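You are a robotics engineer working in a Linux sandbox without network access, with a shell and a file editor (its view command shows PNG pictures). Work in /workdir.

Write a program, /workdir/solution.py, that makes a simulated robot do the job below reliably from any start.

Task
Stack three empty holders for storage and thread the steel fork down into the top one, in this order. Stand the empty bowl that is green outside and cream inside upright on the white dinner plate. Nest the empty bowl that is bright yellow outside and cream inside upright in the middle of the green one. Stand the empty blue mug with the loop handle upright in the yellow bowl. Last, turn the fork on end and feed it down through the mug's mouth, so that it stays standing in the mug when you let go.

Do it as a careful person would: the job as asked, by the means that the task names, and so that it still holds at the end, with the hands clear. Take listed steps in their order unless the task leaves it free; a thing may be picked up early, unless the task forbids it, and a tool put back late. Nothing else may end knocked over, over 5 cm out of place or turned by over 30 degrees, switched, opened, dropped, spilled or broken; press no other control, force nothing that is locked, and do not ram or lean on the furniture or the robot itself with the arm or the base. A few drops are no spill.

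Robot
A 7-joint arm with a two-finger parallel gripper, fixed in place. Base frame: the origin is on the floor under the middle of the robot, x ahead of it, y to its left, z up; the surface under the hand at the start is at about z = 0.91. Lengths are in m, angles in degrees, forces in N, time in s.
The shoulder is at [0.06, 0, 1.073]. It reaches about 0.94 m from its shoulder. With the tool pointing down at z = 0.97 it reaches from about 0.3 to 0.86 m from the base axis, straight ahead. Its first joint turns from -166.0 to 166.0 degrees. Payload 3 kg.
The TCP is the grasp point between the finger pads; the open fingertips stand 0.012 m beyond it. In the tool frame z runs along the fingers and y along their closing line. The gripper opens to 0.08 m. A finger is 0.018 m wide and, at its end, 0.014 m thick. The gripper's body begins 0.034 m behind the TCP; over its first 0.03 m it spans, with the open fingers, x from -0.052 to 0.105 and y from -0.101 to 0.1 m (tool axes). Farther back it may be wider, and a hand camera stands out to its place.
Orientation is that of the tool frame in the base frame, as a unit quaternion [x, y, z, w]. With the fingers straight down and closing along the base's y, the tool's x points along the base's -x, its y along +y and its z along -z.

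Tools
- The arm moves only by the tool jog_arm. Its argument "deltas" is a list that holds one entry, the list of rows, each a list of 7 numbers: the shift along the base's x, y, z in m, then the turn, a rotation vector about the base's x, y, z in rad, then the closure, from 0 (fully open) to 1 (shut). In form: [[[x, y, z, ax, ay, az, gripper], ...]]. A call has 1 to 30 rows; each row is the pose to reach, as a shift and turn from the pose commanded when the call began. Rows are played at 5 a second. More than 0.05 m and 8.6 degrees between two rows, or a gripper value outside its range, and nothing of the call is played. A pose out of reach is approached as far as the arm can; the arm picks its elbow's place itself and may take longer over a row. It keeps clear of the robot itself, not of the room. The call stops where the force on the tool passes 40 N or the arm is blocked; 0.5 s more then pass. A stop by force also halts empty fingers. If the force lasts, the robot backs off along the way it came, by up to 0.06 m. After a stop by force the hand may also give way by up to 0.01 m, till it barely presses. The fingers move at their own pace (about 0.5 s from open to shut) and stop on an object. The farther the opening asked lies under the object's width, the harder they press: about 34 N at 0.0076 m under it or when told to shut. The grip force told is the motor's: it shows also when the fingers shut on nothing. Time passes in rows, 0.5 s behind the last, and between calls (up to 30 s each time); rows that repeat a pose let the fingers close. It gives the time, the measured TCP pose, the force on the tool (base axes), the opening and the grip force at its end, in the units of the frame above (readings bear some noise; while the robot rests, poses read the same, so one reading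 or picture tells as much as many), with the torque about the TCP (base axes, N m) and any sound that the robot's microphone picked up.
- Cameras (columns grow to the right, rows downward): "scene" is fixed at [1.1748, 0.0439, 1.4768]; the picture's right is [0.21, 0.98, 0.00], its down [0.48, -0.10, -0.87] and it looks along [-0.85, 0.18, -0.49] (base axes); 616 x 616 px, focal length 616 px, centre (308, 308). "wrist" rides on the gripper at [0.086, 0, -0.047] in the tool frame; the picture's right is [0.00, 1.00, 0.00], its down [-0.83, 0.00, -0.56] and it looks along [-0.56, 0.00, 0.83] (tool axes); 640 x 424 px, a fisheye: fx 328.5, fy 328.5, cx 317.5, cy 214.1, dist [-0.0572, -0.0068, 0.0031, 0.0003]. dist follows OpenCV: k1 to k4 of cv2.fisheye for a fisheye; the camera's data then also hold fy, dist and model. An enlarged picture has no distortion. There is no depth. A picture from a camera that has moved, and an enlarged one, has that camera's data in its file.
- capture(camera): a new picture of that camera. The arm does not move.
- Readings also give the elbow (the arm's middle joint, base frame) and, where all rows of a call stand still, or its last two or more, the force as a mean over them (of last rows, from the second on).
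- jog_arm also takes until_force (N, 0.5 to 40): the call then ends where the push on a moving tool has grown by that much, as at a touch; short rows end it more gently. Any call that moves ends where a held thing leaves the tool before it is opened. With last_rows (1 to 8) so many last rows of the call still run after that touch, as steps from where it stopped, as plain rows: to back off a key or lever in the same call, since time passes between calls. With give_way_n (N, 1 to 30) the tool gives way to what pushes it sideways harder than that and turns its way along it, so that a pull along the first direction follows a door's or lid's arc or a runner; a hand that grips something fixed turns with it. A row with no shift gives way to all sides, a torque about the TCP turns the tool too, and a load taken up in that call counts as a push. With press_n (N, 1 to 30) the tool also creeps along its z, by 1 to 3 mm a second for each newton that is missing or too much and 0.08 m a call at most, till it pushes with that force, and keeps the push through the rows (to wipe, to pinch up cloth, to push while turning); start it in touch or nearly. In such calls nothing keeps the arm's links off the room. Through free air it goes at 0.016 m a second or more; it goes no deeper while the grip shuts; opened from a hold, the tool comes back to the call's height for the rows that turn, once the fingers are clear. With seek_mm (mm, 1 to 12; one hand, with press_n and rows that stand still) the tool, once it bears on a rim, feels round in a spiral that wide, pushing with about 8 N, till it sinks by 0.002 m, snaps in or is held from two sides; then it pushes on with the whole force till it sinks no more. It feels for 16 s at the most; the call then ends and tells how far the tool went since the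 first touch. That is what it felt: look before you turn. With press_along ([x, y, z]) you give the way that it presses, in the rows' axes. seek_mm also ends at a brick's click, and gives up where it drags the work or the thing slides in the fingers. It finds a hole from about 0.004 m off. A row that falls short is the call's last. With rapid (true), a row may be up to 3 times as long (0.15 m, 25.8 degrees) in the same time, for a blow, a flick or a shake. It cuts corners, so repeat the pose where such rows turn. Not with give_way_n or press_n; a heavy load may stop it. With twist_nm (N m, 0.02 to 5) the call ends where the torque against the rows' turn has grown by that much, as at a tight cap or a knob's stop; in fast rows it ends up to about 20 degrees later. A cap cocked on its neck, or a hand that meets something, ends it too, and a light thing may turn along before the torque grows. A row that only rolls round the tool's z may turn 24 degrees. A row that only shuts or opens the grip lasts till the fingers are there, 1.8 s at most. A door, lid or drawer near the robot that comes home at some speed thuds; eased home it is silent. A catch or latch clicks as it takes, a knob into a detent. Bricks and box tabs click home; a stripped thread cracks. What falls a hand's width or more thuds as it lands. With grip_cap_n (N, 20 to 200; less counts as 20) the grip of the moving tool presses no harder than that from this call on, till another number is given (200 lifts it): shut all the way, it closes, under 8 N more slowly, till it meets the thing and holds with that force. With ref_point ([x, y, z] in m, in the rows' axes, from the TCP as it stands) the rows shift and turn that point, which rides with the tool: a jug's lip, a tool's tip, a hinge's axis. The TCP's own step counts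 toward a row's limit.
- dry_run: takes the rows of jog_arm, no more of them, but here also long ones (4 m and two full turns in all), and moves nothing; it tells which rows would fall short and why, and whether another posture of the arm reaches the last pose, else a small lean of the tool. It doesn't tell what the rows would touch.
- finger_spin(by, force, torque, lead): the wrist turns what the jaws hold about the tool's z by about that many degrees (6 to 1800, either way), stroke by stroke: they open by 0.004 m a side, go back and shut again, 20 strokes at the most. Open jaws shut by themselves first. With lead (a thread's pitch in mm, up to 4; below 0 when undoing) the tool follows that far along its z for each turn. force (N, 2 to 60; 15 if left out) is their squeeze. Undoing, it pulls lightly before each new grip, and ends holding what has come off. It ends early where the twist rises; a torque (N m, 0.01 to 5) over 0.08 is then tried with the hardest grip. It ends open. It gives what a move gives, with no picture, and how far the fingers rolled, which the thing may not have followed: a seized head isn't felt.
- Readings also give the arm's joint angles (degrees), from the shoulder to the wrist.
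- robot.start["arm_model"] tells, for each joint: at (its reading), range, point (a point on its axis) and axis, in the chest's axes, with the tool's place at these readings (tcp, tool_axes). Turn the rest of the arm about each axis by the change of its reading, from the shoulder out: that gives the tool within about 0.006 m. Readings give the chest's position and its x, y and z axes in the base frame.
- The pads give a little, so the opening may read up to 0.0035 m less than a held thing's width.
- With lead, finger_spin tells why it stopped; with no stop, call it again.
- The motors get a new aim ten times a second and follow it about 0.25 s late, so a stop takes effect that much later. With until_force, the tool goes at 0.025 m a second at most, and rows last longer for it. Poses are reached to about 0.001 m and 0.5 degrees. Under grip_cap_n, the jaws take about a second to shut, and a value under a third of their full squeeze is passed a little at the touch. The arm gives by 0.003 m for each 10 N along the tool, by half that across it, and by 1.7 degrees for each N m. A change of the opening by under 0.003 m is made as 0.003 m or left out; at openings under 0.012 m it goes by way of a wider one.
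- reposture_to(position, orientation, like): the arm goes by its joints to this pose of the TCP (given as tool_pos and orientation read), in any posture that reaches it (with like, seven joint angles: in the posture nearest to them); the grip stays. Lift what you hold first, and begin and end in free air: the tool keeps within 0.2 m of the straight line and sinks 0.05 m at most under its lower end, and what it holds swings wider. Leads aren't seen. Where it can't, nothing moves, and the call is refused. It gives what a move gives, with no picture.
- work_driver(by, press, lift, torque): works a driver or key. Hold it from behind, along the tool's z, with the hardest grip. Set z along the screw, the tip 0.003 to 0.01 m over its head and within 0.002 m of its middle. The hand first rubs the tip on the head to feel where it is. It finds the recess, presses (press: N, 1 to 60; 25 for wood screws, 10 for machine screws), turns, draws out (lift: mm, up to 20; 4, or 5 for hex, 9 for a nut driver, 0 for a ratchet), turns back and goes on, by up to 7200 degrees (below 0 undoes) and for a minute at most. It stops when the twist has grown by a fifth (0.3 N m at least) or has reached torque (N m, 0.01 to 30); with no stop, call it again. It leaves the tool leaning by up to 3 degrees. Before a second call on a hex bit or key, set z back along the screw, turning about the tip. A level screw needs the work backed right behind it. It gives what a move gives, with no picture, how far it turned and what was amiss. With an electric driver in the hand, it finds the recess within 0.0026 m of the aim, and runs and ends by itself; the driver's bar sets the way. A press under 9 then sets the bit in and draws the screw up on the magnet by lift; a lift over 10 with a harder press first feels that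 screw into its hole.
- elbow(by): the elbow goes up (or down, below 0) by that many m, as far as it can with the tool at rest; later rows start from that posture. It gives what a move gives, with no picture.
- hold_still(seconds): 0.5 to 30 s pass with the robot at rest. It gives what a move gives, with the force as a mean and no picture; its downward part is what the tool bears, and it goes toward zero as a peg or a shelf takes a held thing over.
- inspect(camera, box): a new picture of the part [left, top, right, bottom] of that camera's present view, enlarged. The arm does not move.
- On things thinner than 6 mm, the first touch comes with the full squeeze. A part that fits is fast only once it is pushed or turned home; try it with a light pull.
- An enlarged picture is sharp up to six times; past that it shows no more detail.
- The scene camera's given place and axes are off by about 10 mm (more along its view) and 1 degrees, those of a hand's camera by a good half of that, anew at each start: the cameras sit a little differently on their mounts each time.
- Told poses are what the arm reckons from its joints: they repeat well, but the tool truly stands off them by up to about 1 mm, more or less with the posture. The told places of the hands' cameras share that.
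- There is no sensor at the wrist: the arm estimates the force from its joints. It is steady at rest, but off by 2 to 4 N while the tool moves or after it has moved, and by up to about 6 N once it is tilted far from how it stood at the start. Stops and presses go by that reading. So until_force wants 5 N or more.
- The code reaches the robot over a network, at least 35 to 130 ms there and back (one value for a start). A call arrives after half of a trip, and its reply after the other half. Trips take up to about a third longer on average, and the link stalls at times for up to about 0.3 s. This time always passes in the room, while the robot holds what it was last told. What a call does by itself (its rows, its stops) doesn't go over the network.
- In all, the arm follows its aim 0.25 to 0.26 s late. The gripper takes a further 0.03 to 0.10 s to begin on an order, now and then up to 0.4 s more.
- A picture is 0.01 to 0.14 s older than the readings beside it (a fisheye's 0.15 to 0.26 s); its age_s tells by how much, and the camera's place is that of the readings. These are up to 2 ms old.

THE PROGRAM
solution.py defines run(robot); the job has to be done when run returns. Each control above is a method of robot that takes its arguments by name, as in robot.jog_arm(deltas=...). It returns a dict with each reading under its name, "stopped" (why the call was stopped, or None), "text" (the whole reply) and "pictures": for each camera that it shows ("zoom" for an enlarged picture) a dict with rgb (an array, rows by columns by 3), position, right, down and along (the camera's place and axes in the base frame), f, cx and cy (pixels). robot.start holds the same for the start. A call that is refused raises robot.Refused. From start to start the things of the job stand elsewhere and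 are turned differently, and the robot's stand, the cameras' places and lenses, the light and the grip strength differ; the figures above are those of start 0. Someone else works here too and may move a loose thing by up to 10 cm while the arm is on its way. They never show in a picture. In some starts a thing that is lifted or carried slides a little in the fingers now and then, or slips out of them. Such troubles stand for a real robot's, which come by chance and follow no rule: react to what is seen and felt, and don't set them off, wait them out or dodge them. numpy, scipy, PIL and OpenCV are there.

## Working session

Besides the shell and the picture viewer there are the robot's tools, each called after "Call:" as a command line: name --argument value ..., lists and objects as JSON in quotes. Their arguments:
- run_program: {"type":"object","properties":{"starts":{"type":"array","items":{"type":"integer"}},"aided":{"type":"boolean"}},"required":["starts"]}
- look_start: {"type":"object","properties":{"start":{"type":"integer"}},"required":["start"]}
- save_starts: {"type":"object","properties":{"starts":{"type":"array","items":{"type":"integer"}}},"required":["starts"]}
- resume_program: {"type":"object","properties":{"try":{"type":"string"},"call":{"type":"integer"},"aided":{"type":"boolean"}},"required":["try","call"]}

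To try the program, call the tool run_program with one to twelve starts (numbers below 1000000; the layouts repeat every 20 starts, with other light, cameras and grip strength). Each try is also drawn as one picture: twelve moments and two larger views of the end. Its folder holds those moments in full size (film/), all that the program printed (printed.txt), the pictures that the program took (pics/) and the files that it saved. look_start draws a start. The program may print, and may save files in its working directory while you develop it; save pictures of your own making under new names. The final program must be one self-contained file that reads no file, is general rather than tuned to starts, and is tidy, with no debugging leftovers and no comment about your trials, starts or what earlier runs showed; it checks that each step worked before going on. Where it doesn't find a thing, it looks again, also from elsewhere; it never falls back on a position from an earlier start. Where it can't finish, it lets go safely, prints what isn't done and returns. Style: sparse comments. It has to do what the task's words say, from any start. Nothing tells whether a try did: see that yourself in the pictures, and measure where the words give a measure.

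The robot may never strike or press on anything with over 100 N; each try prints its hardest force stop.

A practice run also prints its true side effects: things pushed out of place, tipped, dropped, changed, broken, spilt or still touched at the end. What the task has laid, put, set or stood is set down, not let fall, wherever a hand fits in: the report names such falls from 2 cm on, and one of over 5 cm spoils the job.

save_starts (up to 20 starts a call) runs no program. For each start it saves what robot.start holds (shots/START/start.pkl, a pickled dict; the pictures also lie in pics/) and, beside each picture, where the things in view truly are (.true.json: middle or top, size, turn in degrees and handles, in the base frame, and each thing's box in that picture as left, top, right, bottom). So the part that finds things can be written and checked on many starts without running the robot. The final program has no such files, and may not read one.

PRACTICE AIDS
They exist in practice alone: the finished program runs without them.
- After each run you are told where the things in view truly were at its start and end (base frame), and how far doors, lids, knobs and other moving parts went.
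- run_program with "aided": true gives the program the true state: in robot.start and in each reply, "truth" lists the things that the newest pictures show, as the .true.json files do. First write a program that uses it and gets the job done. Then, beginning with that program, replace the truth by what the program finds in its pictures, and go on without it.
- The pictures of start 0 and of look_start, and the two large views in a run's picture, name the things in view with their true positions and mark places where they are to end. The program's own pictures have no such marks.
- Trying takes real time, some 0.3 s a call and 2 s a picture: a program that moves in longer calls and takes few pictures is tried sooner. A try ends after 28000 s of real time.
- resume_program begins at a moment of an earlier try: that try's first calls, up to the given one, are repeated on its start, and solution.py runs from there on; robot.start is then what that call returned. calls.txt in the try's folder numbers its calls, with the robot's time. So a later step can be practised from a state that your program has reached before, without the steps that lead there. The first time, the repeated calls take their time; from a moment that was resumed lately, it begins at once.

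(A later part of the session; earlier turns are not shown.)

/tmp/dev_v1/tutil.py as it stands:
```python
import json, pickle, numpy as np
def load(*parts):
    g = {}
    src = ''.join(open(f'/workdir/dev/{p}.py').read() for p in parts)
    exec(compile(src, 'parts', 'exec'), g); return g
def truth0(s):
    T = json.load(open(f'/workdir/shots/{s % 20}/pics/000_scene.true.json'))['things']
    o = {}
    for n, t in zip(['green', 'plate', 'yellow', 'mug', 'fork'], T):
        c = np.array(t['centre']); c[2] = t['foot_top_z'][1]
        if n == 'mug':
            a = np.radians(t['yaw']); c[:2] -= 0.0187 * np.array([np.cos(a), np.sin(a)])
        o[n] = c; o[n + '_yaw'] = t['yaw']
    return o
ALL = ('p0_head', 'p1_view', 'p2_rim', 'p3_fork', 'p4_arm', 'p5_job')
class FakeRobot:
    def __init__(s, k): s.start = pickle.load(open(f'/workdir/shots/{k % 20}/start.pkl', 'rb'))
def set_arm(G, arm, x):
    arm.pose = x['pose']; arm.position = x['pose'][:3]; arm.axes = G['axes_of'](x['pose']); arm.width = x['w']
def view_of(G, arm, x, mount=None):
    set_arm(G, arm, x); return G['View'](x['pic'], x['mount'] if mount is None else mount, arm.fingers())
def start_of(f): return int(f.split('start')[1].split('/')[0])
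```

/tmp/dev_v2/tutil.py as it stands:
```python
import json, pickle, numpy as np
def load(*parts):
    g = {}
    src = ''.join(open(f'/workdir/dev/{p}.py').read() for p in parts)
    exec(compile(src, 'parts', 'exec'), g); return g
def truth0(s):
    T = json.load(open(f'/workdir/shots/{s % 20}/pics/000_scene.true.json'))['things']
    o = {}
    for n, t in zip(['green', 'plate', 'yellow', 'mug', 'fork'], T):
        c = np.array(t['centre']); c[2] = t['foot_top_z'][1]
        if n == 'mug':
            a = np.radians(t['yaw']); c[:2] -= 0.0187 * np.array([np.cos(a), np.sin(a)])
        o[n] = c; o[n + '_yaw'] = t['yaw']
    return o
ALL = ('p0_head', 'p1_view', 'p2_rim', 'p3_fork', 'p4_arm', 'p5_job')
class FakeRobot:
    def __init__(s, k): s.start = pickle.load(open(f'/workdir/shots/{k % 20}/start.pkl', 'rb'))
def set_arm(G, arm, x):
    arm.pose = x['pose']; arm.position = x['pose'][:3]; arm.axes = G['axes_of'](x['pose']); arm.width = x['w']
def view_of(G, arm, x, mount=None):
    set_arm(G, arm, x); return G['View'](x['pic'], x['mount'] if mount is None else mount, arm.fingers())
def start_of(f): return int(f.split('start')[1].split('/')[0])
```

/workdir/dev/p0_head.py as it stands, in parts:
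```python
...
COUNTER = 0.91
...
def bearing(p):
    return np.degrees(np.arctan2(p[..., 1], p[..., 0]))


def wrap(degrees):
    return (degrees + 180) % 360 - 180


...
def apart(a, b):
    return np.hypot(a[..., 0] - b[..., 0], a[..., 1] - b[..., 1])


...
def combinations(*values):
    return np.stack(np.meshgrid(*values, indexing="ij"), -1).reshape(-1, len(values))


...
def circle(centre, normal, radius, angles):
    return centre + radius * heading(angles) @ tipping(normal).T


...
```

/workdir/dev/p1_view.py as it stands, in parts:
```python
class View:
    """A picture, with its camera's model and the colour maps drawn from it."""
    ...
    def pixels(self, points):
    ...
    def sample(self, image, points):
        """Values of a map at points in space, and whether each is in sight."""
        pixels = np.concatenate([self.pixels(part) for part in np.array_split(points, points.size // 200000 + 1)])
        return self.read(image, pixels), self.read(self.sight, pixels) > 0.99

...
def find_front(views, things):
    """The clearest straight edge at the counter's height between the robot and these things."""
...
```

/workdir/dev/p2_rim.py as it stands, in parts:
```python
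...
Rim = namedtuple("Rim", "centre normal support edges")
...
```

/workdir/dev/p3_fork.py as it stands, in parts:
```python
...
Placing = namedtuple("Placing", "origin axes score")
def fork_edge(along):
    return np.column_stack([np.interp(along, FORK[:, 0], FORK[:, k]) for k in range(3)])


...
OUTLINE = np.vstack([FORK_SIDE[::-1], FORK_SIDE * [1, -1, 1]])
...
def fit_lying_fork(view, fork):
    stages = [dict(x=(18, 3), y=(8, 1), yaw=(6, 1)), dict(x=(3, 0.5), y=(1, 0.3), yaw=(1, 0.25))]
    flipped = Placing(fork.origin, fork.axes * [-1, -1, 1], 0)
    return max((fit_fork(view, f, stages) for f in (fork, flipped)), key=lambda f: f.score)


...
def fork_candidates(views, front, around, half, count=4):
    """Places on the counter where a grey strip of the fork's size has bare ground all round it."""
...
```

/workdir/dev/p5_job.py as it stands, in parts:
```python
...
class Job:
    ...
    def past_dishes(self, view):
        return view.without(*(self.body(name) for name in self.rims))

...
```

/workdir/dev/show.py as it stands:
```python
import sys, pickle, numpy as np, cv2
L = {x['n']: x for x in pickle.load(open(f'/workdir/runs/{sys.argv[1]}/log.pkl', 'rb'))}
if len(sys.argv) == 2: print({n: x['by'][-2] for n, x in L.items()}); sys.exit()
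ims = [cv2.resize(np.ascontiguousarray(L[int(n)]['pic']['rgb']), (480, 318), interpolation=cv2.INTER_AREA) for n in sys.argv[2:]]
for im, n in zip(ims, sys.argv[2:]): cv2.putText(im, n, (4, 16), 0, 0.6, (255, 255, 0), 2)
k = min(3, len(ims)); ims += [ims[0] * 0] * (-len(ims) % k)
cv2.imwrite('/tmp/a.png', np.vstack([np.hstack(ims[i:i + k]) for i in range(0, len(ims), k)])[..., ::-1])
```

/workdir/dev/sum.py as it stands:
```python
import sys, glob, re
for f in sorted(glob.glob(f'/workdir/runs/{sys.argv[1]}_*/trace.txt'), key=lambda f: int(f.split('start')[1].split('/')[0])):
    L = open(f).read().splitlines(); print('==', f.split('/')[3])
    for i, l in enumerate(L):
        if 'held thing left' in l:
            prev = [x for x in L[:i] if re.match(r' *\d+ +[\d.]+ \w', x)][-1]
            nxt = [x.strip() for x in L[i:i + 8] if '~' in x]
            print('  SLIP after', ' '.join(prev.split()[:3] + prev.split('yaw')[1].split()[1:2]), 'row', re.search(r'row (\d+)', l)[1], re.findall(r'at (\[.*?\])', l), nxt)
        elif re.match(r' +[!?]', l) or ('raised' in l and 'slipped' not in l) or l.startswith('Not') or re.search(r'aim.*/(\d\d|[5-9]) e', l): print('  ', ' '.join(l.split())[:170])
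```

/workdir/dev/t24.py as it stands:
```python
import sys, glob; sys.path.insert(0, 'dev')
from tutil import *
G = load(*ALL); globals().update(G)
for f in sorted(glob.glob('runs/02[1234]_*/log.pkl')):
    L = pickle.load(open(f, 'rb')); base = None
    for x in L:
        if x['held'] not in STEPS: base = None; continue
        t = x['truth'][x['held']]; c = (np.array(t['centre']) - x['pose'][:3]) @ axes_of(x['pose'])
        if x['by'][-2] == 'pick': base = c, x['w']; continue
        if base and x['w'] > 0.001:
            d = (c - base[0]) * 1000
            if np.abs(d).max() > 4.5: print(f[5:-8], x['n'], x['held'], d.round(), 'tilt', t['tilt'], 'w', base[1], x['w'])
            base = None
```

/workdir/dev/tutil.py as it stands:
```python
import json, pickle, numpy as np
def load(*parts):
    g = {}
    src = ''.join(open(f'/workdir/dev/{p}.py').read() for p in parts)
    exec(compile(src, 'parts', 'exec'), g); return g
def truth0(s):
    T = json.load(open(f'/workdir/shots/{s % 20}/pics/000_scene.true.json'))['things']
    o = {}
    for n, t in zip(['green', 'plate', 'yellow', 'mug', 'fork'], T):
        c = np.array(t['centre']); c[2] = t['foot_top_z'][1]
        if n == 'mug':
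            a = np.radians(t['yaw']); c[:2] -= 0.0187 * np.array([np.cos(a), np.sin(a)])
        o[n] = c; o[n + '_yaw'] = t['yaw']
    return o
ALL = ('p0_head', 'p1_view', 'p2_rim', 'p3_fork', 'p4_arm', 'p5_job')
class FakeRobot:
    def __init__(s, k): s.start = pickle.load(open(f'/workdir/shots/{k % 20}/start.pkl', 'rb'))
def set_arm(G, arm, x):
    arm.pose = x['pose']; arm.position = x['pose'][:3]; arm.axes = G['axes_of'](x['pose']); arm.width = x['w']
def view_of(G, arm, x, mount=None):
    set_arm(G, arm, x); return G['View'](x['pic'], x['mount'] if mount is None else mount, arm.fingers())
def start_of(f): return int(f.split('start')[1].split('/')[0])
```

```bash
cd /workdir && cut -c1-330 runs/025_start42/trace.txt | sed -n '1p;28,90p'; python dev/show.py 025_start42; cat dev/t7.py
```

```text
 16   38.9 survey  w 0.0799 yaw 0  plate sup 1.00 tilt 0/0 e [1. 0. 1.] | green sup 1.00 tilt 0/0 e [ 2. -2.  0.] | yellow sup 0.78 tilt 0/0 e [-0. -1.  0.] | mug sup 0.99 tilt 0/0 e [-1. -1.  1.] h -5 | fork sc 0.43 e [ 605. -909.   -0.] yaw -8 tilt 0/0 |
      cost 3.76 extra 3.68
 76  172.1 plan_fork ([-1.0, 28.0, 0.0, 0.0], 3.76) w 0.0198 yaw 72 
 83  189.7 pick_fork  w 0.0036 yaw 144  fork sc 0.66 hold [-9.  0. 18.] ang -152.1 e [ 606. -904.   -0.] yaw 166 tilt 0/0 |
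      cost 0.64 extra 0.61
      route [13 16 18 17 14 11  8  5]
      ! call 84 stop stopped in row 7: the held thing left the tool; the commanded pose is now the measured one at [0.7797, -0.1303, 1.0081] F [0.0, -1.3, 2.0] w 0.0
 87  195.8 put_back  w 0.0201 yaw 143 
 87  195.8 fork_stands False w 0.0201 yaw 143  mug sup 1.00 tilt 0/3 e [-2. -0. -0.] h -2 | yellow sup 0.69 tilt 0/0 e [ 0. -0.  0.] |
      ~ spoon rest moved [-0.007 -0.001  0.   ] tilt 0
 89  197.3 seek_fork  w 0.0201 yaw 149  fork sc 0.70 e [ 647. -953.   -0.] yaw 164 tilt 0/0 |
      cost 5597.28 extra 4.53
 89  197.3 plan_fork ([1.0, 25.0, 0.0, -0.064], 5597.28) w 0.0201 yaw 149 
      cost 4.83 extra 4.82
 89  197.3 plan_fork ([-1.0, 15.0, 11.0, -0.005], 4.83) w 0.0201 yaw 149 
 96  213.2 pick_fork  w 0.0036 yaw 149  fork sc 0.76 hold [-10.   0.  18.] ang -165.0 e [ 632. -941.    1.] yaw 169 tilt 0/0 |
      cost 0.64 extra 0.61
      route [14 14 17 18 17 14 11  8  5]
103  228.0 put_back  w 0.0201 yaw 152 
103  228.0 fork_stands False w 0.0201 yaw 152  mug sup 1.00 tilt 0/3 e [-2. -0. -0.] h -2 | yellow sup 0.69 tilt 0/0 e [ 0. -0.  0.] |
      ~ spoon rest moved [-0.195  0.284  0.015] tilt 5
105  230.2 seek_fork  w 0.0201 yaw 148  fork sc 0.77 e [ 539. -605.   -0.] yaw 10 tilt 0/0 |
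105  230.2 plan_fork ([1.0, 30.0, 0.0, -0.058], 0.13) w 0.0201 yaw 148 
108  237.4 pick_fork raised Trouble('the fork is no longer where it was')
Trying again: the fork is no longer where it was
110  240.2 put_back  w 0.032 yaw 141 
110  240.2 fork_stands False w 0.032 yaw 141  mug sup 1.00 tilt 0/3 e [-2. -0. -0.] h -2 | yellow sup 0.69 tilt 0/0 e [ 0. -0.  0.] |
112  241.8 seek_fork  w 0.032 yaw 148  fork sc 0.60 e [ 547. -604.   -0.] yaw -166 tilt 0/0 |
      cost 12.52 extra 2.96
112  241.8 plan_fork ([1.0, 25.0, 0.0, -0.064], 12.52) w 0.032 yaw 148 
      cost 1.05 extra 0.81
112  241.8 plan_fork ([1.0, 15.0, -11.0, -0.005], 1.05) w 0.032 yaw 148 
116  256.3 pick_fork raised Trouble('the fork is no longer where it was')
Trying again: the fork is no longer where it was
118  259.1 put_back  w 0.032 yaw -30 
118  259.1 fork_stands False w 0.032 yaw -30  mug sup 1.00 tilt 0/3 e [-2. -0. -0.] h -2 | yellow sup 0.69 tilt 0/0 e [ 0. -0.  0.] |
120  261.1 seek_fork  w 0.032 yaw -32  fork sc 0.70 e [ 535. -601.   -0.] yaw -164 tilt 0/0 |
      cost 11.14 extra 3.30
120  261.1 plan_fork ([1.0, 25.0, 0.0, -0.064], 11.14) w 0.032 yaw -32 
      cost 1.36 extra 1.16
120  261.1 plan_fork ([-1.0, 28.0, 0.0, 0.0], 1.36) w 0.032 yaw -32 
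124  276.0 pick_fork raised Trouble('the fork is no longer where it was')
Trying again: the fork is no longer where it was
126  278.8 put_back  w 0.032 yaw 150 
126  278.8 fork_stands False w 0.032 yaw 150  mug sup 1.00 tilt 0/3 e [-2. -0. -0.] h -2 | yellow sup 0.69 tilt 0/0 e [ 0. -0.  0.] |
128  280.2 seek_fork  w 0.032 yaw 149  fork sc 0.75 e [ 451. -677.   -0.] yaw 21 tilt 0/0 |
      cost 0.81 extra 0.80
128  280.2 plan_fork ([1.0, 25.0, 0.0, -0.064], 0.81) w 0.032 yaw 149 
      ! call 132 stop stopped in row 3: the force on the tool changed by as much as was asked; the commanded pos at [0.5604, 0.1233, 0.9486] F [-0.3, -0.5, 4.4] w 0.032
132  290.9 pick_fork raised Blocked("stopped in row 3: the force on the tool changed by as much as was asked; the commanded pose now lies on the row's line, as far along as the tool got")
Trying again: stopped in row 3: the force on the tool changed by as much as was asked; the commanded pose now lies on the row's line, as far along as the tool got
134  293.5 put_back  w 0.032 yaw 149 
134  293.5 fork_stands False w 0.032 yaw 149  mug sup 1.00 tilt 0/3 e [-2. -0. -0.] h -2 | yellow sup 0.69 tilt 0/0 e [ 0. -0.  0.] |
136  295.4 seek_fork  w 0.032 yaw 149  fork sc 0.79 e [ 551. -608.   -0.] yaw 10 tilt 0/0 |
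136  295.4 plan_fork ([1.0, 25.0, 0.0, -0.064], 0.33) w 0.032 yaw 149 
      ! call 140 stop stopped in row 4: the force on the tool changed by as much as was asked; the commanded pos at [0.6605, 0.1789, 0.9443] F [0.0, 1.0, 2.7] w 0.032
140  306.2 pick_fork raised Blocked("stopped in row 4: the force on the tool changed by as much as was asked; the commanded pose now lies on the row's line, as far along as the tool got")
Trying again: stopped in row 4: the force on the tool changed by as much as was asked; the commanded pose now lies on the row's line, as far along as the tool got
142  308.8 put_back  w 0.032 yaw 149 
142  308.8 fork_stands False w 0.032 yaw 149  mug sup 1.00 tilt 0/3 e [-2. -0. -0.] h -2 | yellow sup 0.69 tilt 0/0 e [ 0. -0.  0.] |
144  310.8 seek_fork  w 0.032 yaw 149  fork sc 0.74 e [ 500. -689.   -0.] yaw 20 tilt 0/0 |
144  310.8 plan_fork ([1.0, 25.0, 0.0, -0.064], 0.01) w 0.032 yaw 149 
147  318.0 pick_fork raised Trouble('the fork is no longer where it was')
Trying again: the fork is no longer where it was
{2: 'peer', 4: 'peer', 6: 'peer', 8: 'peer', 10: 'peer', 12: 'peer', 14: 'peer', 16: 'peer', 18: 'peer', 20: 'pick', 22: 'pick', 25: 'pick', 27: 'check_hold', 30: 'check_hold', 35: 'peer', 37: 'peer', 39: 'pick', 41: 'pick', 44: 'pick', 46: 'check_hold', 49: 'check_hold', 54: 'peer', 56: 'peer', 58: 'pick', 60: 'pick', 63: 'pick', 65: 'check_hold', 68: 'check_hold', 73: 'peer', 76: 'peer', 79: 'pick_fork', 89: 'peer', 92: 'pick_fork', 105: 'peer', 108: 'pick_fork', 112: 'peer', 116: 'pick_fork', 120: 'peer', 124: 'pick_fork', 128: 'peer', 131: 'pick_fork', 136: 'peer', 139: 'pick_fork', 144: 'peer', 147: 'pick_fork', 151: 'peer', 155: 'pick_fork', 159: 'peer', 162: 'pick_fork'}
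import sys, glob, time; sys.path.insert(0, 'dev')
from tutil import *
G = load(*ALL); globals().update(G)
for f in sorted(sum((glob.glob(f'runs/{p}/log.pkl') for p in sys.argv[1:]), []), key=start_of):
    s = start_of(f); T = truth0(s); L = [x for x in pickle.load(open(f, 'rb')) if 'sweep' in x['by'] and 'seek' not in x['by'] and 'seek_fork' not in x['by']]
    j = Job(FakeRobot(s)); V = [view_of(G, j.arm, x, np.zeros(6)) for x in L]
    t0 = time.time(); j.take_stock(V)
    out = f'{s:3d} {len(V)} m {np.round(j.mount[:3] * 1000)} {np.round(np.degrees(j.mount[3:]), 1)}'
    for n in SHAPES:
        r = j.rims.get(n); out += f' | {n[0]} ' + ('none' if r is None else f'{r.support:.2f} {apart(r.centre, T[n]) * 1000:.1f} {(r.centre - T[n])[2] * 1000:.0f}')
    out += f' h {wrap(bearing(j.handle) - T["mug_yaw"]):.0f}'
    k = j.fork; out += ' fork ' + ('none' if k is None else f'{k.score:.2f} {apart(k.origin, T["fork"]) * 1000:.0f} {wrap(bearing(k.axes[:, 0]) - T["fork_yaw"]):.0f}')
    print(out, f'{time.time() - t0:.0f}s', flush=True)
```

```bash
cd /workdir && python dev/show.py 025_start42 2 4 14 16 76 79 89 92 105; python dev/t24.py
```

```text
021_start2 28 green [-1.  1.  7.] tilt 2 w 0.0031 0.0031
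021_start3 55 yellow [-0.  5. 16.] tilt 4 w 0.0044 0.0034
022_start4 69 mug [-3.  1.  8.] tilt 1 w 0.0059 0.0042
024_start21 24 green [ 33. -16.  23.] tilt 25 w 0.0048 0.004
024_start26 62 mug [-10.  -1.  25.] tilt 12 w 0.005 0.0042
```

View /tmp/a.png

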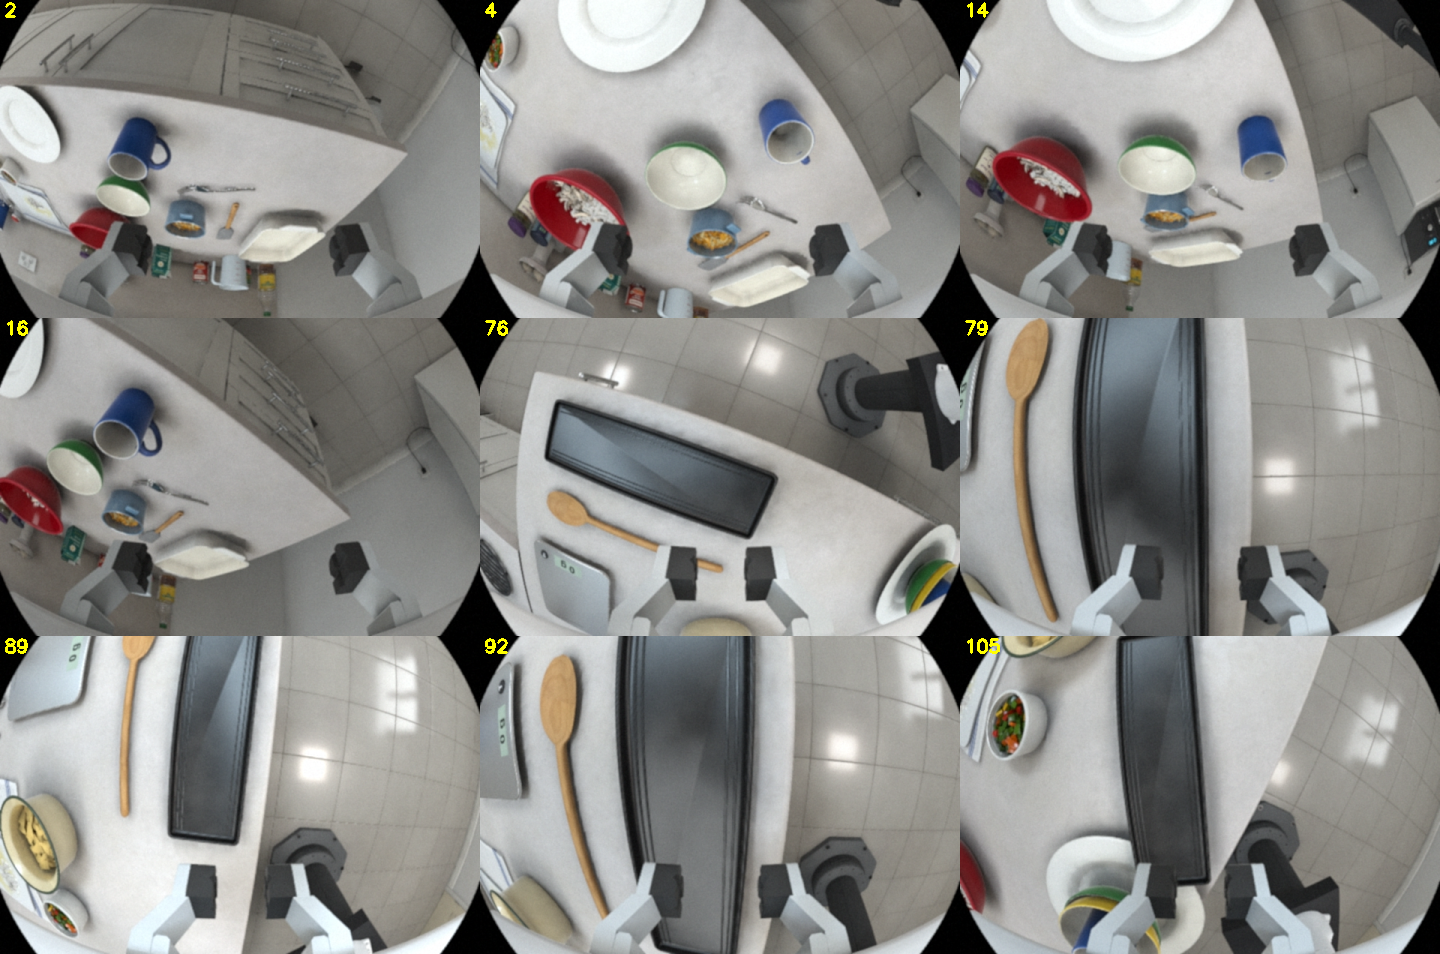

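```bash
cd /workdir && ls -d runs/0{1[5-9],2}*/ | wc -l; ls runs/*/log.pkl | wc -l; ls runs/*/log.pkl | cut -d/ -f2 | cut -d_ -f1 | uniq -c; nproc; free -g | head -2; cat dev/t15.py | head -40; cat dev/ed.py
```

```text
61
71
      1 012
     12 013
      1 014
      8 015
      1 019
      1 020
      8 021
      4 022
     12 023
     11 024
     12 025
2
               total        used        free      shared  buff/cache   available
Mem:               3           0           2           0           1           3
import sys, glob, time, os; sys.path.insert(0, 'dev')
from tutil import *
G = load(*ALL); globals().update(G)
ims = []
for f in sys.argv[1:]:
  L = pickle.load(open(f + '/log.pkl', 'rb')); j = Job(FakeRobot(start_of(f + '/'))); first = None
  for x in L:
    if x['held'] != 'fork': first = None; continue
    first = first or x['hold']
    v = view_of(G, j.arm, x); arm = j.arm; t = x['truth']['fork']
    fork = Placing(arm.to_base(first[0]), arm.axes @ first[1], 0); fixed = (0, 1)
    pivot = (arm.position - fork.origin) @ fork.axes * [1, 0, 0] + 0.005 * UP
    out = ''
    for a in range(-12, 37, 4):
        g = Placing(fork.origin + fork.axes @ pivot - fork.axes @ Rotation.from_euler('y', a, degrees=True).as_matrix() @ pivot, fork.axes @ Rotation.from_euler('y', a, degrees=True).as_matrix(), 0)
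        h = fit_fork(v, g, pivot, [((0.008, 0.001), (0.002, 0.0005), (0.002, 0.001), fixed, fixed, (2, 0.5))])
        out += f' {a}:{100 * h.score:.0f}'
    print(f[5:], x['n'], f'nominal tilt {tilt(fork.axes[:, 2]):.0f} true {t["tilt"]}', out)
    if (f[-1], x['n']) in (('4', 135), ('4', 182), ('6', 115), ('1', 96)):
        im = v.rgb.copy()
        for p in v.pixels(fork.origin + OUTLINE @ fork.axes.T): cv2.circle(im, tuple(p.round().clip(-999,999).astype(int).tolist()), 1, (255, 0, 0), -1)
        ims.append(im[:, 200:440])
cv2.imwrite('/tmp/a.png', cv2.resize(np.hstack(ims), None, fx=1.5, fy=1.5)[..., ::-1])
def edit(p, *pairs):
    p = f'/workdir/dev/{p}.py'; s = open(p).read()
    for a, b in pairs:
        assert s.count(a) == 1, (p, s.count(a), a)
        s = s.replace(a, b)
    open(p, 'w').write(s)
```

```bash
cd /workdir && cat > dev/t25.py <<'EOF'
# candidate forks (true and false) in single views -> /tmp/cands.pkl
import sys, glob, time; sys.path.insert(0, 'dev')
from tutil import *
G = load(*ALL); globals().update(G)
out = []
for f in sorted(sum((glob.glob(f'runs/{p}/log.pkl') for p in sys.argv[2:]), []), key=start_of):
    s = start_of(f); L = pickle.load(open(f, 'rb')); j = Job(FakeRobot(s)); mount = L[-1]['mount']
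    S = [x for x in L if 'sweep' in x['by'] and 'seek' not in x['by'] and 'seek_fork' not in x['by']]
    R = L[len(S)]['rims']; j.rims = {k: Rim(c, n, 0, None) for k, (c, n) in R.items()}; j.handle = L[len(S)]['handle']
    V = [j.past_dishes(view_of(G, j.arm, x, mount)) for x in S]
    front = find_front(V, np.array([c for c, n in R.values()]))
    for x in L:
        if x['held'] or not (x in S if False else any(x is y for y in S) or 'seek_fork' in x['by'] or 'pick_fork' in x['by']): continue
        if x['rims'] and len(x['rims']) == 4 and not any(x is y for y in S): j.rims = {k: Rim(c, n, 0, None) for k, (c, n) in x['rims'].items()}; j.handle = x['handle']
        v = j.past_dishes(view_of(G, j.arm, x, mount)); t = x['truth'].get('fork')
        ray = v.axes[:, 2]; aim = v.position + ray * (COUNTER - v.position[2]) / ray[2]
        for c in fork_candidates([v], front, aim, 0.36, count=5):
            k = fit_lying_fork(v, c)
            d = apart(k.origin, np.array(t['centre'])); a = abs(wrap(bearing(k.axes[:, 0]) - t['yaw']))
            out.append(dict(f=f, n=x['n'], by='survey' if any(x is y for y in S) else 'pick' if 'pick_fork' in x['by'] else 'seek', fork=tuple(k), cand=c.score, d=d, a=a, tilt=t['tilt'], front=tuple(front), rims={k: (r.centre, r.normal) for k, r in j.rims.items()}, handle=j.handle))
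    print(f, len(out), flush=True)
pickle.dump(out, open(sys.argv[1], 'wb'))
EOF
(timeout 560 python dev/t25.py /tmp/c1.pkl '025_*' '022_*' '021_*' > /tmp/o1 2>&1 &  timeout 560 python dev/t25.py /tmp/c2.pkl '023_*' '024_*' > /tmp/o2 2>&1; wait); tail -n 3 /tmp/o1 /tmp/o2
```

```text
==> /tmp/o1 <==
runs/025_start40/log.pkl 1143
runs/025_start41/log.pkl 1183
runs/025_start42/log.pkl 1323

==> /tmp/o2 <==
runs/024_start30/log.pkl 971
runs/024_start32/log.pkl 1010
runs/024_start34/log.pkl 1060
```

```bash
cd /workdir && cat > dev/t26.py <<'EOF'
import sys, glob, time, itertools; sys.path.insert(0, 'dev')
from tutil import *
G = load(*ALL); globals().update(G)
C = pickle.load(open('/tmp/c1.pkl', 'rb')) + pickle.load(open('/tmp/c2.pkl', 'rb'))
def ring(gap):
    along = np.arange(-0.0975, 0.098, 0.005)
    side = fork_edge(along) + [0, gap, 0]
    ends = np.vstack([combinations([-0.0975 - gap - 0.003], np.linspace(-0.008, 0.008, 5), [0.002]), combinations([0.0975 + gap + 0.003], np.linspace(-0.014, 0.014, 5), [0.02])])
    return side, side * [1, -1, 1], ends[:5], ends[5:]
for f, group in itertools.groupby(C, key=lambda c: c['f']):
    L = pickle.load(open(f, 'rb')); mount = L[-1]['mount']; L = {x['n']: x for x in L}; j = Job(FakeRobot(start_of(f)))
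    for n, cs in itertools.groupby(group, key=lambda c: c['n']):
        cs = list(cs); j.rims = {k: Rim(c, nn, 0, None) for k, (c, nn) in cs[0]['rims'].items()}; j.handle = cs[0]['handle']
        v = j.past_dishes(view_of(G, j.arm, L[n], mount))
        for c in cs:
            k = Placing(*c['fork']); c['dist'] = np.linalg.norm(v.position - k.origin)
            c['seen'] = v.sample(v.light, k.origin + OUTLINE @ k.axes.T)[1].mean()
            for gap in (0.005, 0.008, 0.012, 0.018):
                parts = [k.origin + p @ k.axes.T for p in ring(gap)]
                c[gap] = [(*v.sample(v.busy, p), v.sample(v.light, p)[0], v.sample(v.vivid, p)[0]) for p in parts]
            mid = k.origin + fork_edge(np.arange(-0.09, 0.095, 0.005)) * [1, 0, 1] @ k.axes.T
            c['mid'] = (*v.sample(v.busy, mid), v.sample(v.light, mid)[0], v.sample(v.vivid, mid)[0])
pickle.dump(C, open('/tmp/c.pkl', 'wb'))
EOF
python dev/t26.py; cat > dev/t27.py <<'EOF'
import pickle, numpy as np
C = pickle.load(open('/tmp/c.pkl', 'rb'))
def ms(v, s): return (v * s).sum() / max(s.sum(), 1)
for c in C:
    c['true'] = c['d'] < 0.02 and c['a'] < 12; c['false'] = c['d'] > 0.12; c['fit'] = c['fork'][2]
    for gap in (0.005, 0.008, 0.012, 0.018):
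        P = c[gap]; b, s, l, vv = (np.concatenate([p[i] for p in P]) for i in range(4))
        c[f'busy{gap}'] = ms(b, s); c[f'max{gap}'] = max(ms(p[0], p[1]) for p in P)
        c[f'lr{gap}'] = ms(np.abs(P[0][2] - P[1][2]), P[0][1] & P[1][1])
        c[f'light{gap}'] = ms(l, s); c[f'viv{gap}'] = ms(vv, s)
        c[f'std{gap}'] = np.std(l[s]) if s.any() else 9
    c['midviv'] = ms(c['mid'][3], c['mid'][1]); c['midl'] = ms(c['mid'][2], c['mid'][1]) - c['light0.012']
if __name__ == '__main__':
  for by in ('survey', 'seek', 'pick'):
    T = [c for c in C if c['true'] and c['by'] == by]; F = [c for c in C if c['false'] and c['by'] == by and c['fit'] > 0.5]
    print(by, len(T), len(F))
    for k in ['fit', 'cand', 'seen', 'busy0.005', 'busy0.008', 'busy0.012', 'max0.008', 'max0.012', 'lr0.008', 'lr0.012', 'std0.012', 'light0.012', 'midviv', 'midl']:
        print(f'  {k:11s}', np.percentile([c[k] for c in T], [0, 5, 50, 95, 100]).round(2), np.percentile([c[k] for c in F], [0, 5, 50, 95, 100]).round(2))
EOF
python dev/t27.py
```

```text
survey 112 382
  fit         [0.48 0.53 0.67 0.78 0.81] [0.5  0.51 0.6  0.79 0.83]
  cand        [0.32 0.37 0.91 0.98 0.99] [0.27 0.35 0.47 0.74 0.92]
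  seen        [0.56 0.85 1.   1.   1.  ] [0.34 0.4  0.77 1.   1.  ]
  busy0.005   [0.07 0.09 0.24 0.69 0.87] [0.01 0.1  0.44 0.74 0.99]
  busy0.008   [0.02 0.04 0.12 0.46 0.72] [0.   0.06 0.28 0.64 0.93]
  busy0.012   [0.01 0.02 0.07 0.24 0.45] [0.   0.05 0.23 0.5  0.74]
  max0.008    [0.03 0.09 0.28 0.78 0.91] [0.   0.27 0.65 1.   1.  ]
  max0.012    [0.02 0.03 0.15 0.75 0.99] [0.   0.21 0.59 1.   1.  ]
  lr0.008     [0.01 0.02 0.05 0.15 0.27] [0.   0.   0.53 1.19 1.4 ]
  lr0.012     [0.01 0.02 0.04 0.1  0.22] [0.   0.   0.49 1.19 1.43]
  std0.012    [0.02 0.03 0.04 0.25 0.5 ] [0.02 0.07 0.26 0.62 0.67]
  light0.012  [-0.24 -0.03  0.15  0.3   0.33] [-0.76 -0.41 -0.11  0.25  0.34]
  midviv      [0.01 0.02 0.03 0.04 0.08] [0.   0.01 0.03 0.12 0.29]
  midl        [-0.63 -0.58 -0.3  -0.04  0.11] [-1.4  -1.19 -0.17  0.28  0.49]
seek 71 124
  fit         [0.55 0.62 0.7  0.77 0.79] [0.5  0.51 0.58 0.77 0.83]
  cand        [0.35 0.8  0.98 1.   1.  ] [0.2  0.26 0.5  0.65 0.88]
  seen        [0.81 1.   1.   1.   1.  ] [0.39 0.4  0.79 1.   1.  ]
  busy0.005   [0.01 0.03 0.09 0.26 0.4 ] [0.   0.06 0.39 0.77 0.94]
  busy0.008   [0.01 0.02 0.08 0.2  0.21] [0.   0.02 0.29 0.62 0.87]
  busy0.012   [0.   0.   0.01 0.07 0.12] [0.   0.03 0.21 0.51 0.75]
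  max0.008    [0.01 0.03 0.12 0.46 0.8 ] [0.   0.03 0.67 1.   1.  ]
  max0.012    [0.   0.   0.02 0.58 0.79] [0.   0.04 0.58 1.   1.  ]
  lr0.008     [0.02 0.02 0.04 0.09 0.19] [0.   0.   0.51 1.22 1.36]
  lr0.012     [0.02 0.02 0.04 0.09 0.17] [0.   0.   0.5  1.12 1.41]
  std0.012    [0.02 0.03 0.06 0.24 0.41] [0.02 0.04 0.28 0.65 0.76]
  light0.012  [-0.09 -0.05  0.08  0.13  0.28] [-0.59 -0.49 -0.16  0.18  0.23]
  midviv      [0.02 0.02 0.04 0.05 0.05] [0.   0.01 0.03 0.11 0.17]
  midl        [-0.52 -0.49 -0.37 -0.08  0.03] [-1.24 -1.04 -0.23  0.26  0.42]
pick 71 61
  fit         [0.49 0.63 0.71 0.76 0.78] [0.5  0.51 0.65 0.82 0.84]
  cand        [0.42 0.82 0.96 1.   1.  ] [0.28 0.36 0.58 0.82 0.9 ]
  seen        [0.79 0.82 0.91 1.   1.  ] [0.3  0.4  0.62 0.89 1.  ]
  busy0.005   [0.05 0.08 0.15 0.3  0.36] [0.03 0.08 0.49 0.68 0.82]
  busy0.008   [0.   0.   0.02 0.1  0.22] [0.03 0.04 0.32 0.58 0.76]
  busy0.012   [0.   0.   0.   0.06 0.09] [0.   0.03 0.16 0.5  0.64]
  max0.008    [0.   0.   0.03 0.36 0.61] [0.13 0.16 0.71 0.97 1.  ]
  max0.012    [0.   0.   0.   0.31 0.52] [0.   0.14 0.6  1.   1.  ]
  lr0.008     [0.02 0.03 0.05 0.16 0.29] [0.   0.   0.61 1.25 1.7 ]
  lr0.012     [0.02 0.02 0.05 0.13 0.18] [0.   0.   0.6  1.04 1.53]
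  std0.012    [0.06 0.07 0.12 0.36 0.56] [0.03 0.08 0.34 0.57 0.66]
  light0.012  [-0.25 -0.11  0.03  0.08  0.13] [-0.79 -0.57 -0.21  0.1   0.2 ]
  midviv      [0.02 0.02 0.04 0.05 0.06] [0.01 0.01 0.03 0.09 0.43]
  midl        [-1.09 -1.03 -0.67 -0.24 -0.06] [-1.45 -1.33 -0.5   0.03  0.27]
```

```bash
cd /workdir && cat > dev/t28.py <<'EOF'
import sys; sys.path.insert(0, 'dev')
from t27 import *
T = [c for c in C if c['true']]; F = [c for c in C if c['false']]
def rep(name, fn):
    print(name)
    for by in ('survey', 'seek', 'pick'):
        t = np.array([fn(c) for c in T if c['by'] == by]); f = np.array([fn(c) for c in F if c['by'] == by])
        print(f'   {by:7s} true', np.sort(t)[:5].round(2), np.percentile(t, [10, 50]).round(2), 'false', np.sort(f)[-5:].round(2), np.percentile(f, 90).round(2))
rep('fit*seen - lr', lambda c: c['fit'] * c['seen'] - c['lr0.012'])
rep('fit*seen - lr - busy', lambda c: c['fit'] * c['seen'] - c['lr0.012'] - c['busy0.012'])
rep('fit*seen - lr - busy18', lambda c: c['fit'] * c['seen'] - c['lr0.012'] - c['busy0.018'])
rep('fit*seen - lr - .5busy', lambda c: c['fit'] * c['seen'] - c['lr0.012'] - 0.5 * c['busy0.012'])
rep('+cand', lambda c: c['fit'] * c['seen'] - c['lr0.012'] - 0.5 * c['busy0.012'] + 0.5 * c['cand'])
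rep('+cand nobusy', lambda c: c['fit'] * c['seen'] - c['lr0.012'] + 0.5 * c['cand'])
fn = lambda c: c['fit'] * c['seen'] - c['lr0.012'] - 0.5 * c['busy0.012']
import cv2
from tutil import *
G = load(*ALL); globals().update(G)
ims = []
for c in sorted(F, key=fn)[::-1][:8] + sorted([c for c in T if c['by'] != 'survey'], key=fn)[:4]:
    L = pickle.load(open(c['f'], 'rb')); x = [x for x in L if x['n'] == c['n']][0]; v = View(x['pic'], L[-1]['mount']); k = Placing(*c['fork'])
    im = v.rgb.copy()
    for p in v.pixels(k.origin + OUTLINE[::3] @ k.axes.T): cv2.circle(im, tuple(p.round().clip(-999, 999).astype(int).tolist()), 1, (255, 0, 0), -1)
    im = cv2.resize(im, (400, 265), interpolation=cv2.INTER_AREA); cv2.putText(im, f"{c['f'][5:-8]} {c['n']} {fn(c):.2f} cand {c['cand']:.2f} fit {c['fit']:.2f} {c['seen']:.2f}", (2, 14), 0, 0.45, (255, 255, 0), 1); ims.append(im)
cv2.imwrite('/tmp/a.png', np.vstack([np.hstack(ims[i:i + 4]) for i in (0, 4, 8)])[..., ::-1])
EOF
python dev/t28.py
```

```text
fit*seen - lr
   survey  true [0.21 0.27 0.32 0.33 0.42] [0.48 0.61] false [0.48 0.49 0.51 0.51 0.51] 0.24
   seek    true [0.46 0.48 0.51 0.52 0.54] [0.57 0.66] false [0.38 0.42 0.43 0.47 0.49] 0.25
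   pick    true [0.36 0.41 0.45 0.46 0.47] [0.5  0.58] false [0.3  0.3  0.32 0.33 0.34] 0.17
fit*seen - lr - busy
   survey  true [-0.13 -0.04 -0.02  0.02  0.16] [0.35 0.55] false [0.31 0.31 0.32 0.34 0.34] 0.11
   seek    true [0.39 0.42 0.44 0.45 0.5 ] [0.53 0.65] false [0.2  0.21 0.24 0.24 0.25] 0.12
   pick    true [0.28 0.4  0.41 0.41 0.43] [0.46 0.58] false [0.26 0.27 0.29 0.29 0.32] 0.06
fit*seen - lr - busy18
   survey  true [0.02 0.11 0.12 0.24 0.36] [0.42 0.58] false [0.34 0.34 0.36 0.36 0.38] 0.15
   seek    true [0.46 0.47 0.47 0.48 0.51] [0.53 0.65] false [0.28 0.28 0.28 0.34 0.42] 0.15
   pick    true [0.35 0.36 0.41 0.41 0.45] [0.47 0.58] false [0.27 0.29 0.3  0.3  0.34] 0.08
fit*seen - lr - .5busy
   survey  true [0.1  0.12 0.12 0.15 0.31] [0.41 0.57] false [0.37 0.38 0.38 0.38 0.41] 0.16
   seek    true [0.43 0.46 0.48 0.48 0.52] [0.54 0.65] false [0.27 0.27 0.3  0.32 0.35] 0.16
   pick    true [0.32 0.4  0.43 0.45 0.46] [0.47 0.58] false [0.28 0.29 0.29 0.29 0.33] 0.1
+cand
   survey  true [0.27 0.3  0.31 0.37 0.53] [0.66 1.03] false [0.66 0.68 0.69 0.76 0.77] 0.41
   seek    true [0.66 0.82 0.86 0.93 0.94] [1.03 1.15] false [0.56 0.56 0.57 0.59 0.61] 0.41
   pick    true [0.53 0.64 0.83 0.86 0.87] [0.92 1.06] false [0.63 0.64 0.64 0.68 0.72] 0.38
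+cand nobusy
   survey  true [0.4  0.46 0.5  0.54 0.62] [0.77 1.07] false [0.82 0.82 0.82 0.84 0.85] 0.49
   seek    true [0.69 0.85 0.92 0.95 0.98] [1.04 1.15] false [0.64 0.65 0.7  0.72 0.77] 0.5
   pick    true [0.57 0.64 0.86 0.86 0.91] [0.94 1.07] false [0.64 0.64 0.65 0.68 0.73] 0.45
```

View /tmp/a.png

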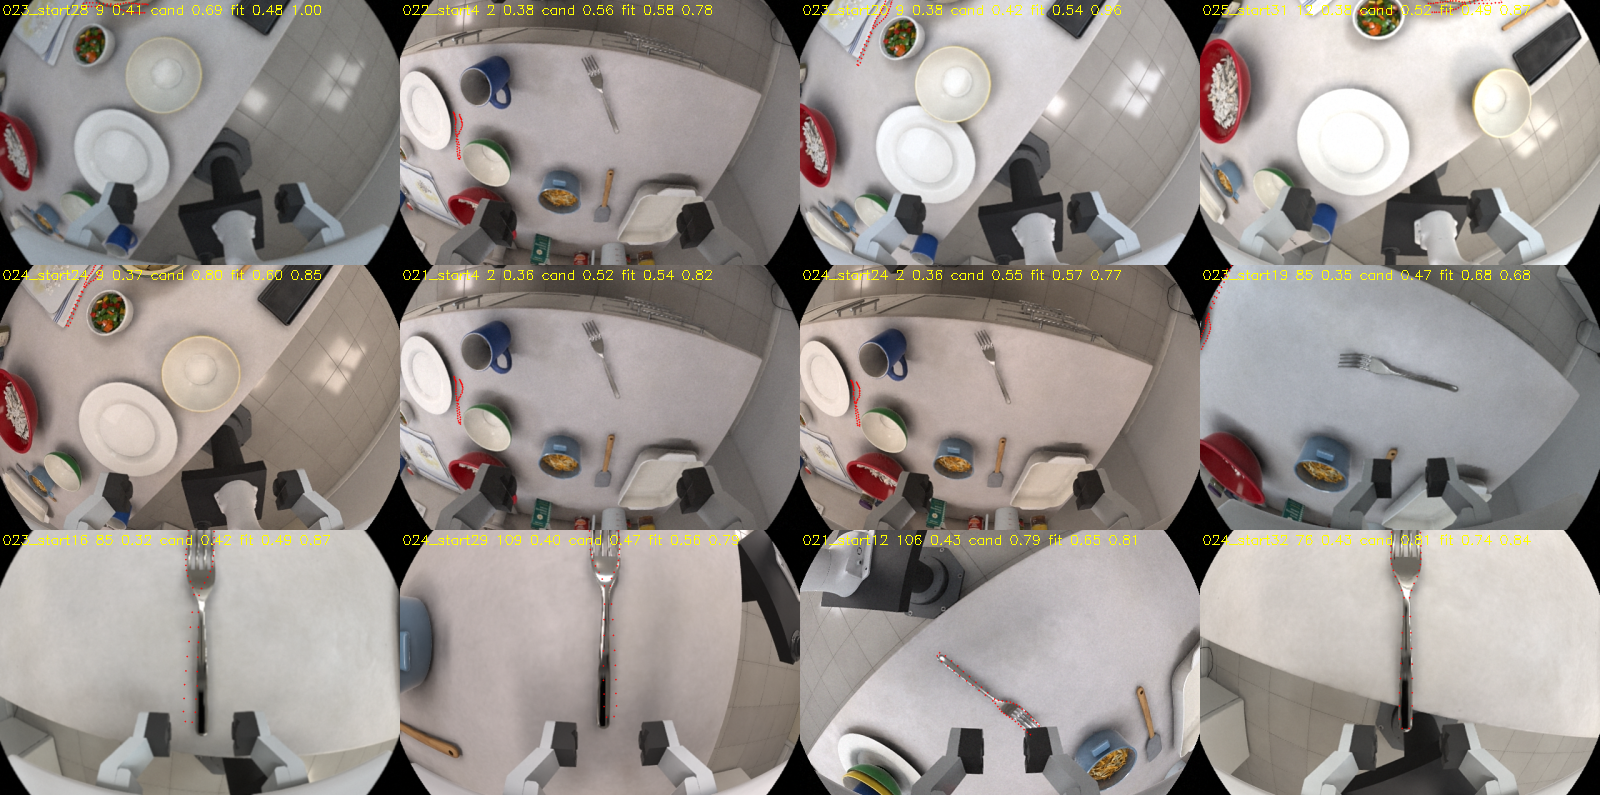

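```bash
cd /workdir && for r in 021 022 023 024 025; do python dev/sum.py $r | grep -E "==|SLIP" | tr '\n' ' ' | sed 's/== /\n/g' | grep SLIP | sed 's/SLIP after/\n     /g' | cut -c1-150; done
```

```text
021_start3   
      55 128.7 aim yellow row 4 ['[0.4807, -0.0596, 1.0446]'] ['~ green moved [ 0.006 -0.002  0.   ] tilt 0', '~ yellow moved [ 0.008 -0.007 -0.01 ] t
021_start4   
      22 71.1 pick green row 5 ['[0.3849, 0.4778, 1.0454]'] ['~ green moved [-0.002 -0.012 -0.001] tilt 0'] 
021_start10   
      106 217.6 check_fork fork row 12 ['[0.2407, 0.6042, 1.1339]'] [] 
021_start11   
      45 108.2 pick yellow row 5 ['[0.6467, 0.0667, 1.041]'] [] 
022_start3   
      22 62.5 pick green row 6 ['[0.641, 0.1002, 1.062]'] ['~ green moved [-0.008 -0.027 -0.001] tilt 0'] 
023_start14   
      22 66.0 pick green row 14 ['[0.5253, 0.329, 1.1009]'] ['~ green moved [ 0.158 -0.226  0.005] tilt 0']   
      58 126.0 pick yellow row 6 ['[0.5809, 0.0801, 1.0523]'] ['~ yellow moved [ 0.013  0.02  -0.001] tilt 0'] 
023_start15   
      44 106.2 pick yellow row 9 ['[0.6578, 0.0783, 1.102]'] ['~ yellow moved [ 20.67   -9.518 -60.973] tilt 144'] 
023_start26   
      68 151.8 pick mug row 9 ['[0.1919, 0.4663, 1.1151]'] ['~ mug moved [ 0.011  0.136 -0.017] tilt 89'] 
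024_start21   
      24 70.6 check_hold green row 4 ['[0.5123, 0.4061, 1.0572]'] ['~ green moved [-0.026 -0.048 -0.013] tilt 0']   
      58 132.1 pick yellow row 10 ['[0.581, 0.2223, 1.0653]'] ['~ yellow moved [-0.02   0.026 -0.001] tilt 0'] 
024_start22   
      83 185.8 pick_fork fork row 2 ['[0.178, 0.6548, 0.9536]'] ['~ fork moved [ 0.009 -0.126  0.   ] tilt 0']   
      98 212.8 check_fork fork row 9 ['[0.1337, 0.6826, 1.0866]'] ['~ fork moved [-0.04   0.036  0.   ] tilt 0'] 
024_start24   
      30 80.5 pick green row 7 ['[0.3885, 0.5584, 1.0505]'] ['~ green moved [ 0.004 -0.002  0.   ] tilt 0'] 
024_start26   
      175 358.8 check_fork fork row 9 ['[0.2199, 0.5709, 1.0803]'] [] 
024_start29   
      44 108.3 pick yellow row 12 ['[0.6054, 0.2309, 1.0623]'] ['~ yellow moved [-0.031  0.063 -0.001] tilt 0'] 
024_start34   
      41 86.8 pick yellow row 12 ['[0.5817, 0.3303, 1.0382]'] ['~ yellow moved [-0.01   0.095  0.   ] tilt 0'] 
025_start26   
      97 214.9 check_fork fork row 6 ['[0.2191, 0.5706, 0.9913]'] [] 
025_start33   
      83 170.6 check_fork fork row 8 ['[0.1507, 0.6867, 1.1272]'] ['~ fork moved [ 0.018 -0.003 -0.143] tilt 0']   
      97 193.7 check_fork fork row 9 ['[0.0718, 0.7065, 1.0757]'] ['~ fork moved [-0.034  0.009  0.   ] tilt 0']   
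      111 216.5 check_fork fork row 9 ['[0.0429, 0.7135, 1.076]'] ['~ fork moved [-0.035  0.009  0.   ] tilt 0'] 
025_start37   
      22 61.4 pick green row 11 ['[0.4908, 0.4832, 1.0118]'] ['~ green moved [ 0.046 -0.045 -0.001] tilt 0', '~ plate moved [ 0.038 -0.146  0.   ] til
      41 92.1 aim green row 7 ['[0.5565, 0.2796, 1.0824]'] ['~ green moved [-0.013  0.018 -0.082] tilt 0'] 
025_start42   
      83 189.7 pick_fork fork row 7 ['[0.7797, -0.1303, 1.0081]'] ['~ spoon rest moved [-0.007 -0.001  0.   ] tilt 0'] 
```

```bash
cd /workdir && head -50 dev/e2.py; ls runs | head -30; grep -n -i "bite\|depth\|lean" dev/e*.py dev/base.py | head -30
```

```text
def tr(a, names, tag=''):
    r = a.r.capture(camera='scene')
    out = []
    for t in r['truth']:
        if t['name'] in names:
            print('   ', tag, t['name'], t['centre'], 'yaw', t['yaw'], 'tilt', t['tilt'], t['foot_top_z'], t.get('handles'))
            out.append(t)
    return out
def zoom(a, p, half=70):
    c = a.r.start['pictures']['scene']; d = np.array(p) - c['position']
    u = c['cx'] + c['f'] * (d @ c['right']) / (d @ c['along']); v = c['cy'] + c['f'] * (d @ c['down']) / (d @ c['along'])
    u = np.clip(u, half, 616 - half); v = np.clip(v, half, 616 - half)
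    a.r.inspect(camera='scene', box=[int(u - half), int(v - half), int(u + half), int(v + half)])
def carry(a, c, rim, rad, depth, lean, yaw, side, dst, zlow, yaw2, names, g0=0.55):
    R = tool(yaw, 0, lean * side); y = tool(yaw).apply([0, side, 0])
    z = R.apply([0, 0, 1]); print('tool z', z, 'out', y)
    p = np.array([c[0], c[1], rim]) + rad * y + depth * z
    a.move(p - 0.06 * z + [0, 0, 0.1], R, g=g0)
    a.move(p - 0.06 * z, R); a.say('above'); a.r.capture(camera='wrist')
    a.move(p, R, step=0.02); a.say('down')
    a.grip(1.0); a.say('grip'); tr(a, names)
    a.move(p + [0, 0, 0.12], R, step=0.02); a.say('lift'); tr(a, names); a.r.capture(camera='wrist')
    R2 = tool(yaw2, 0, lean * side); y2 = tool(yaw2).apply([0, side, 0]); z2 = R2.apply([0, 0, 1])
    q = np.array([dst[0], dst[1], 0]) + rad * y2 + depth * z2; q[2] = p[2] + 0.12
    a.move(q, R2, step=0.025, turn=6); a.say('over'); tr(a, names); a.r.capture(camera='wrist')
    q[2] = p[2] + zlow + 0.025
    a.move(q, R2, step=0.02); a.say('near')
    q[2] -= 0.035
    a.move(q, R2, step=0.003, until_force=6); a.say('touch'); print('rise', a.p[2] - p[2]); tr(a, names); a.r.capture(camera='wrist'); zoom(a, a.p)
    a.grip(0.75); a.say('open'); tr(a, names)
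    a.move(a.p - 0.05 * z2, R2, step=0.015); a.say('out')
    a.move(a.p + [0, 0, 0.1], R2); a.say('up'); a.r.capture(camera='wrist')
    return tr(a, names)
def run(robot):
    a = Arm(robot)
    T = robot.start['truth']
    g, pl, ye, mug, fork = [np.array(t['centre']) for t in T[:5]]
    carry(a, g, 0.978, 0.0725, 0.003, 19, 45, -1, pl, 0.009, 45, ['cereal bowl', 'dinner plate'])
    carry(a, ye, 0.978, 0.0725, 0.001, 19, 20, -1, pl, 0.025, 30, ['cereal bowl', 'dinner plate'])
    carry(a, mug, 1.005, 0.0368, 0.008, 0, 45, -1, pl, 0.04, 30, ['cereal bowl', 'mug'], 0.6)
    zoom(a, [pl[0], pl[1], 1.0])
002_start0
003_start0
004_start0
005_start0
006_start0
007_start0
008_start0
011_start0
011_start1
011_start2
011_start3
011_start4
011_start5
011_start6
011_start7
011_start8
011_start9
012_start0
013_start1
013_start10
013_start11
013_start12
013_start2
013_start3
013_start4
013_start5
013_start6
013_start7
013_start8
013_start9
dev/e2.py:14:def carry(a, c, rim, rad, depth, lean, yaw, side, dst, zlow, yaw2, names, g0=0.55):
dev/e2.py:15:    R = tool(yaw, 0, lean * side); y = tool(yaw).apply([0, side, 0])
dev/e2.py:17:    p = np.array([c[0], c[1], rim]) + rad * y + depth * z
dev/e2.py:23:    R2 = tool(yaw2, 0, lean * side); y2 = tool(yaw2).apply([0, side, 0]); z2 = R2.apply([0, 0, 1])
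dev/e2.py:24:    q = np.array([dst[0], dst[1], 0]) + rad * y2 + depth * z2; q[2] = p[2] + 0.12
dev/e3.py:14:def carry(a, c, rim, rad, depth, lean, yaw, side, dst, zlow, yaw2, names, g0=0.55):
dev/e3.py:15:    R = tool(yaw, 0, lean * side); y = tool(yaw).apply([0, side, 0])
dev/e3.py:17:    p = np.array([c[0], c[1], rim]) + rad * y + depth * z
dev/e3.py:23:    R2 = tool(yaw2, 0, lean * side); y2 = tool(yaw2).apply([0, side, 0]); z2 = R2.apply([0, 0, 1])
dev/e3.py:24:    q = np.array([dst[0], dst[1], 0]) + rad * y2 + depth * z2; q[2] = p[2] + 0.12
dev/e4.py:24:    T = 20; CAM = -1; LEAN = 12
dev/e4.py:54:    R3 = RR(LEAN)
dev/e4.py:55:    a.move(tp + 0.001 * Z - R3.apply(tip), R3, step=0.01, turn=3); a.say('lean'); tr(a, ['fork', 'mug']); zoom(a, a.p, 90)
dev/e5.py:1:T = 25; LEAN = 0
dev/e7.py:17:    a.move(q, step=0.005, swing=2); a.say('lean'); tr(a, ['fork', 'mug'])
```

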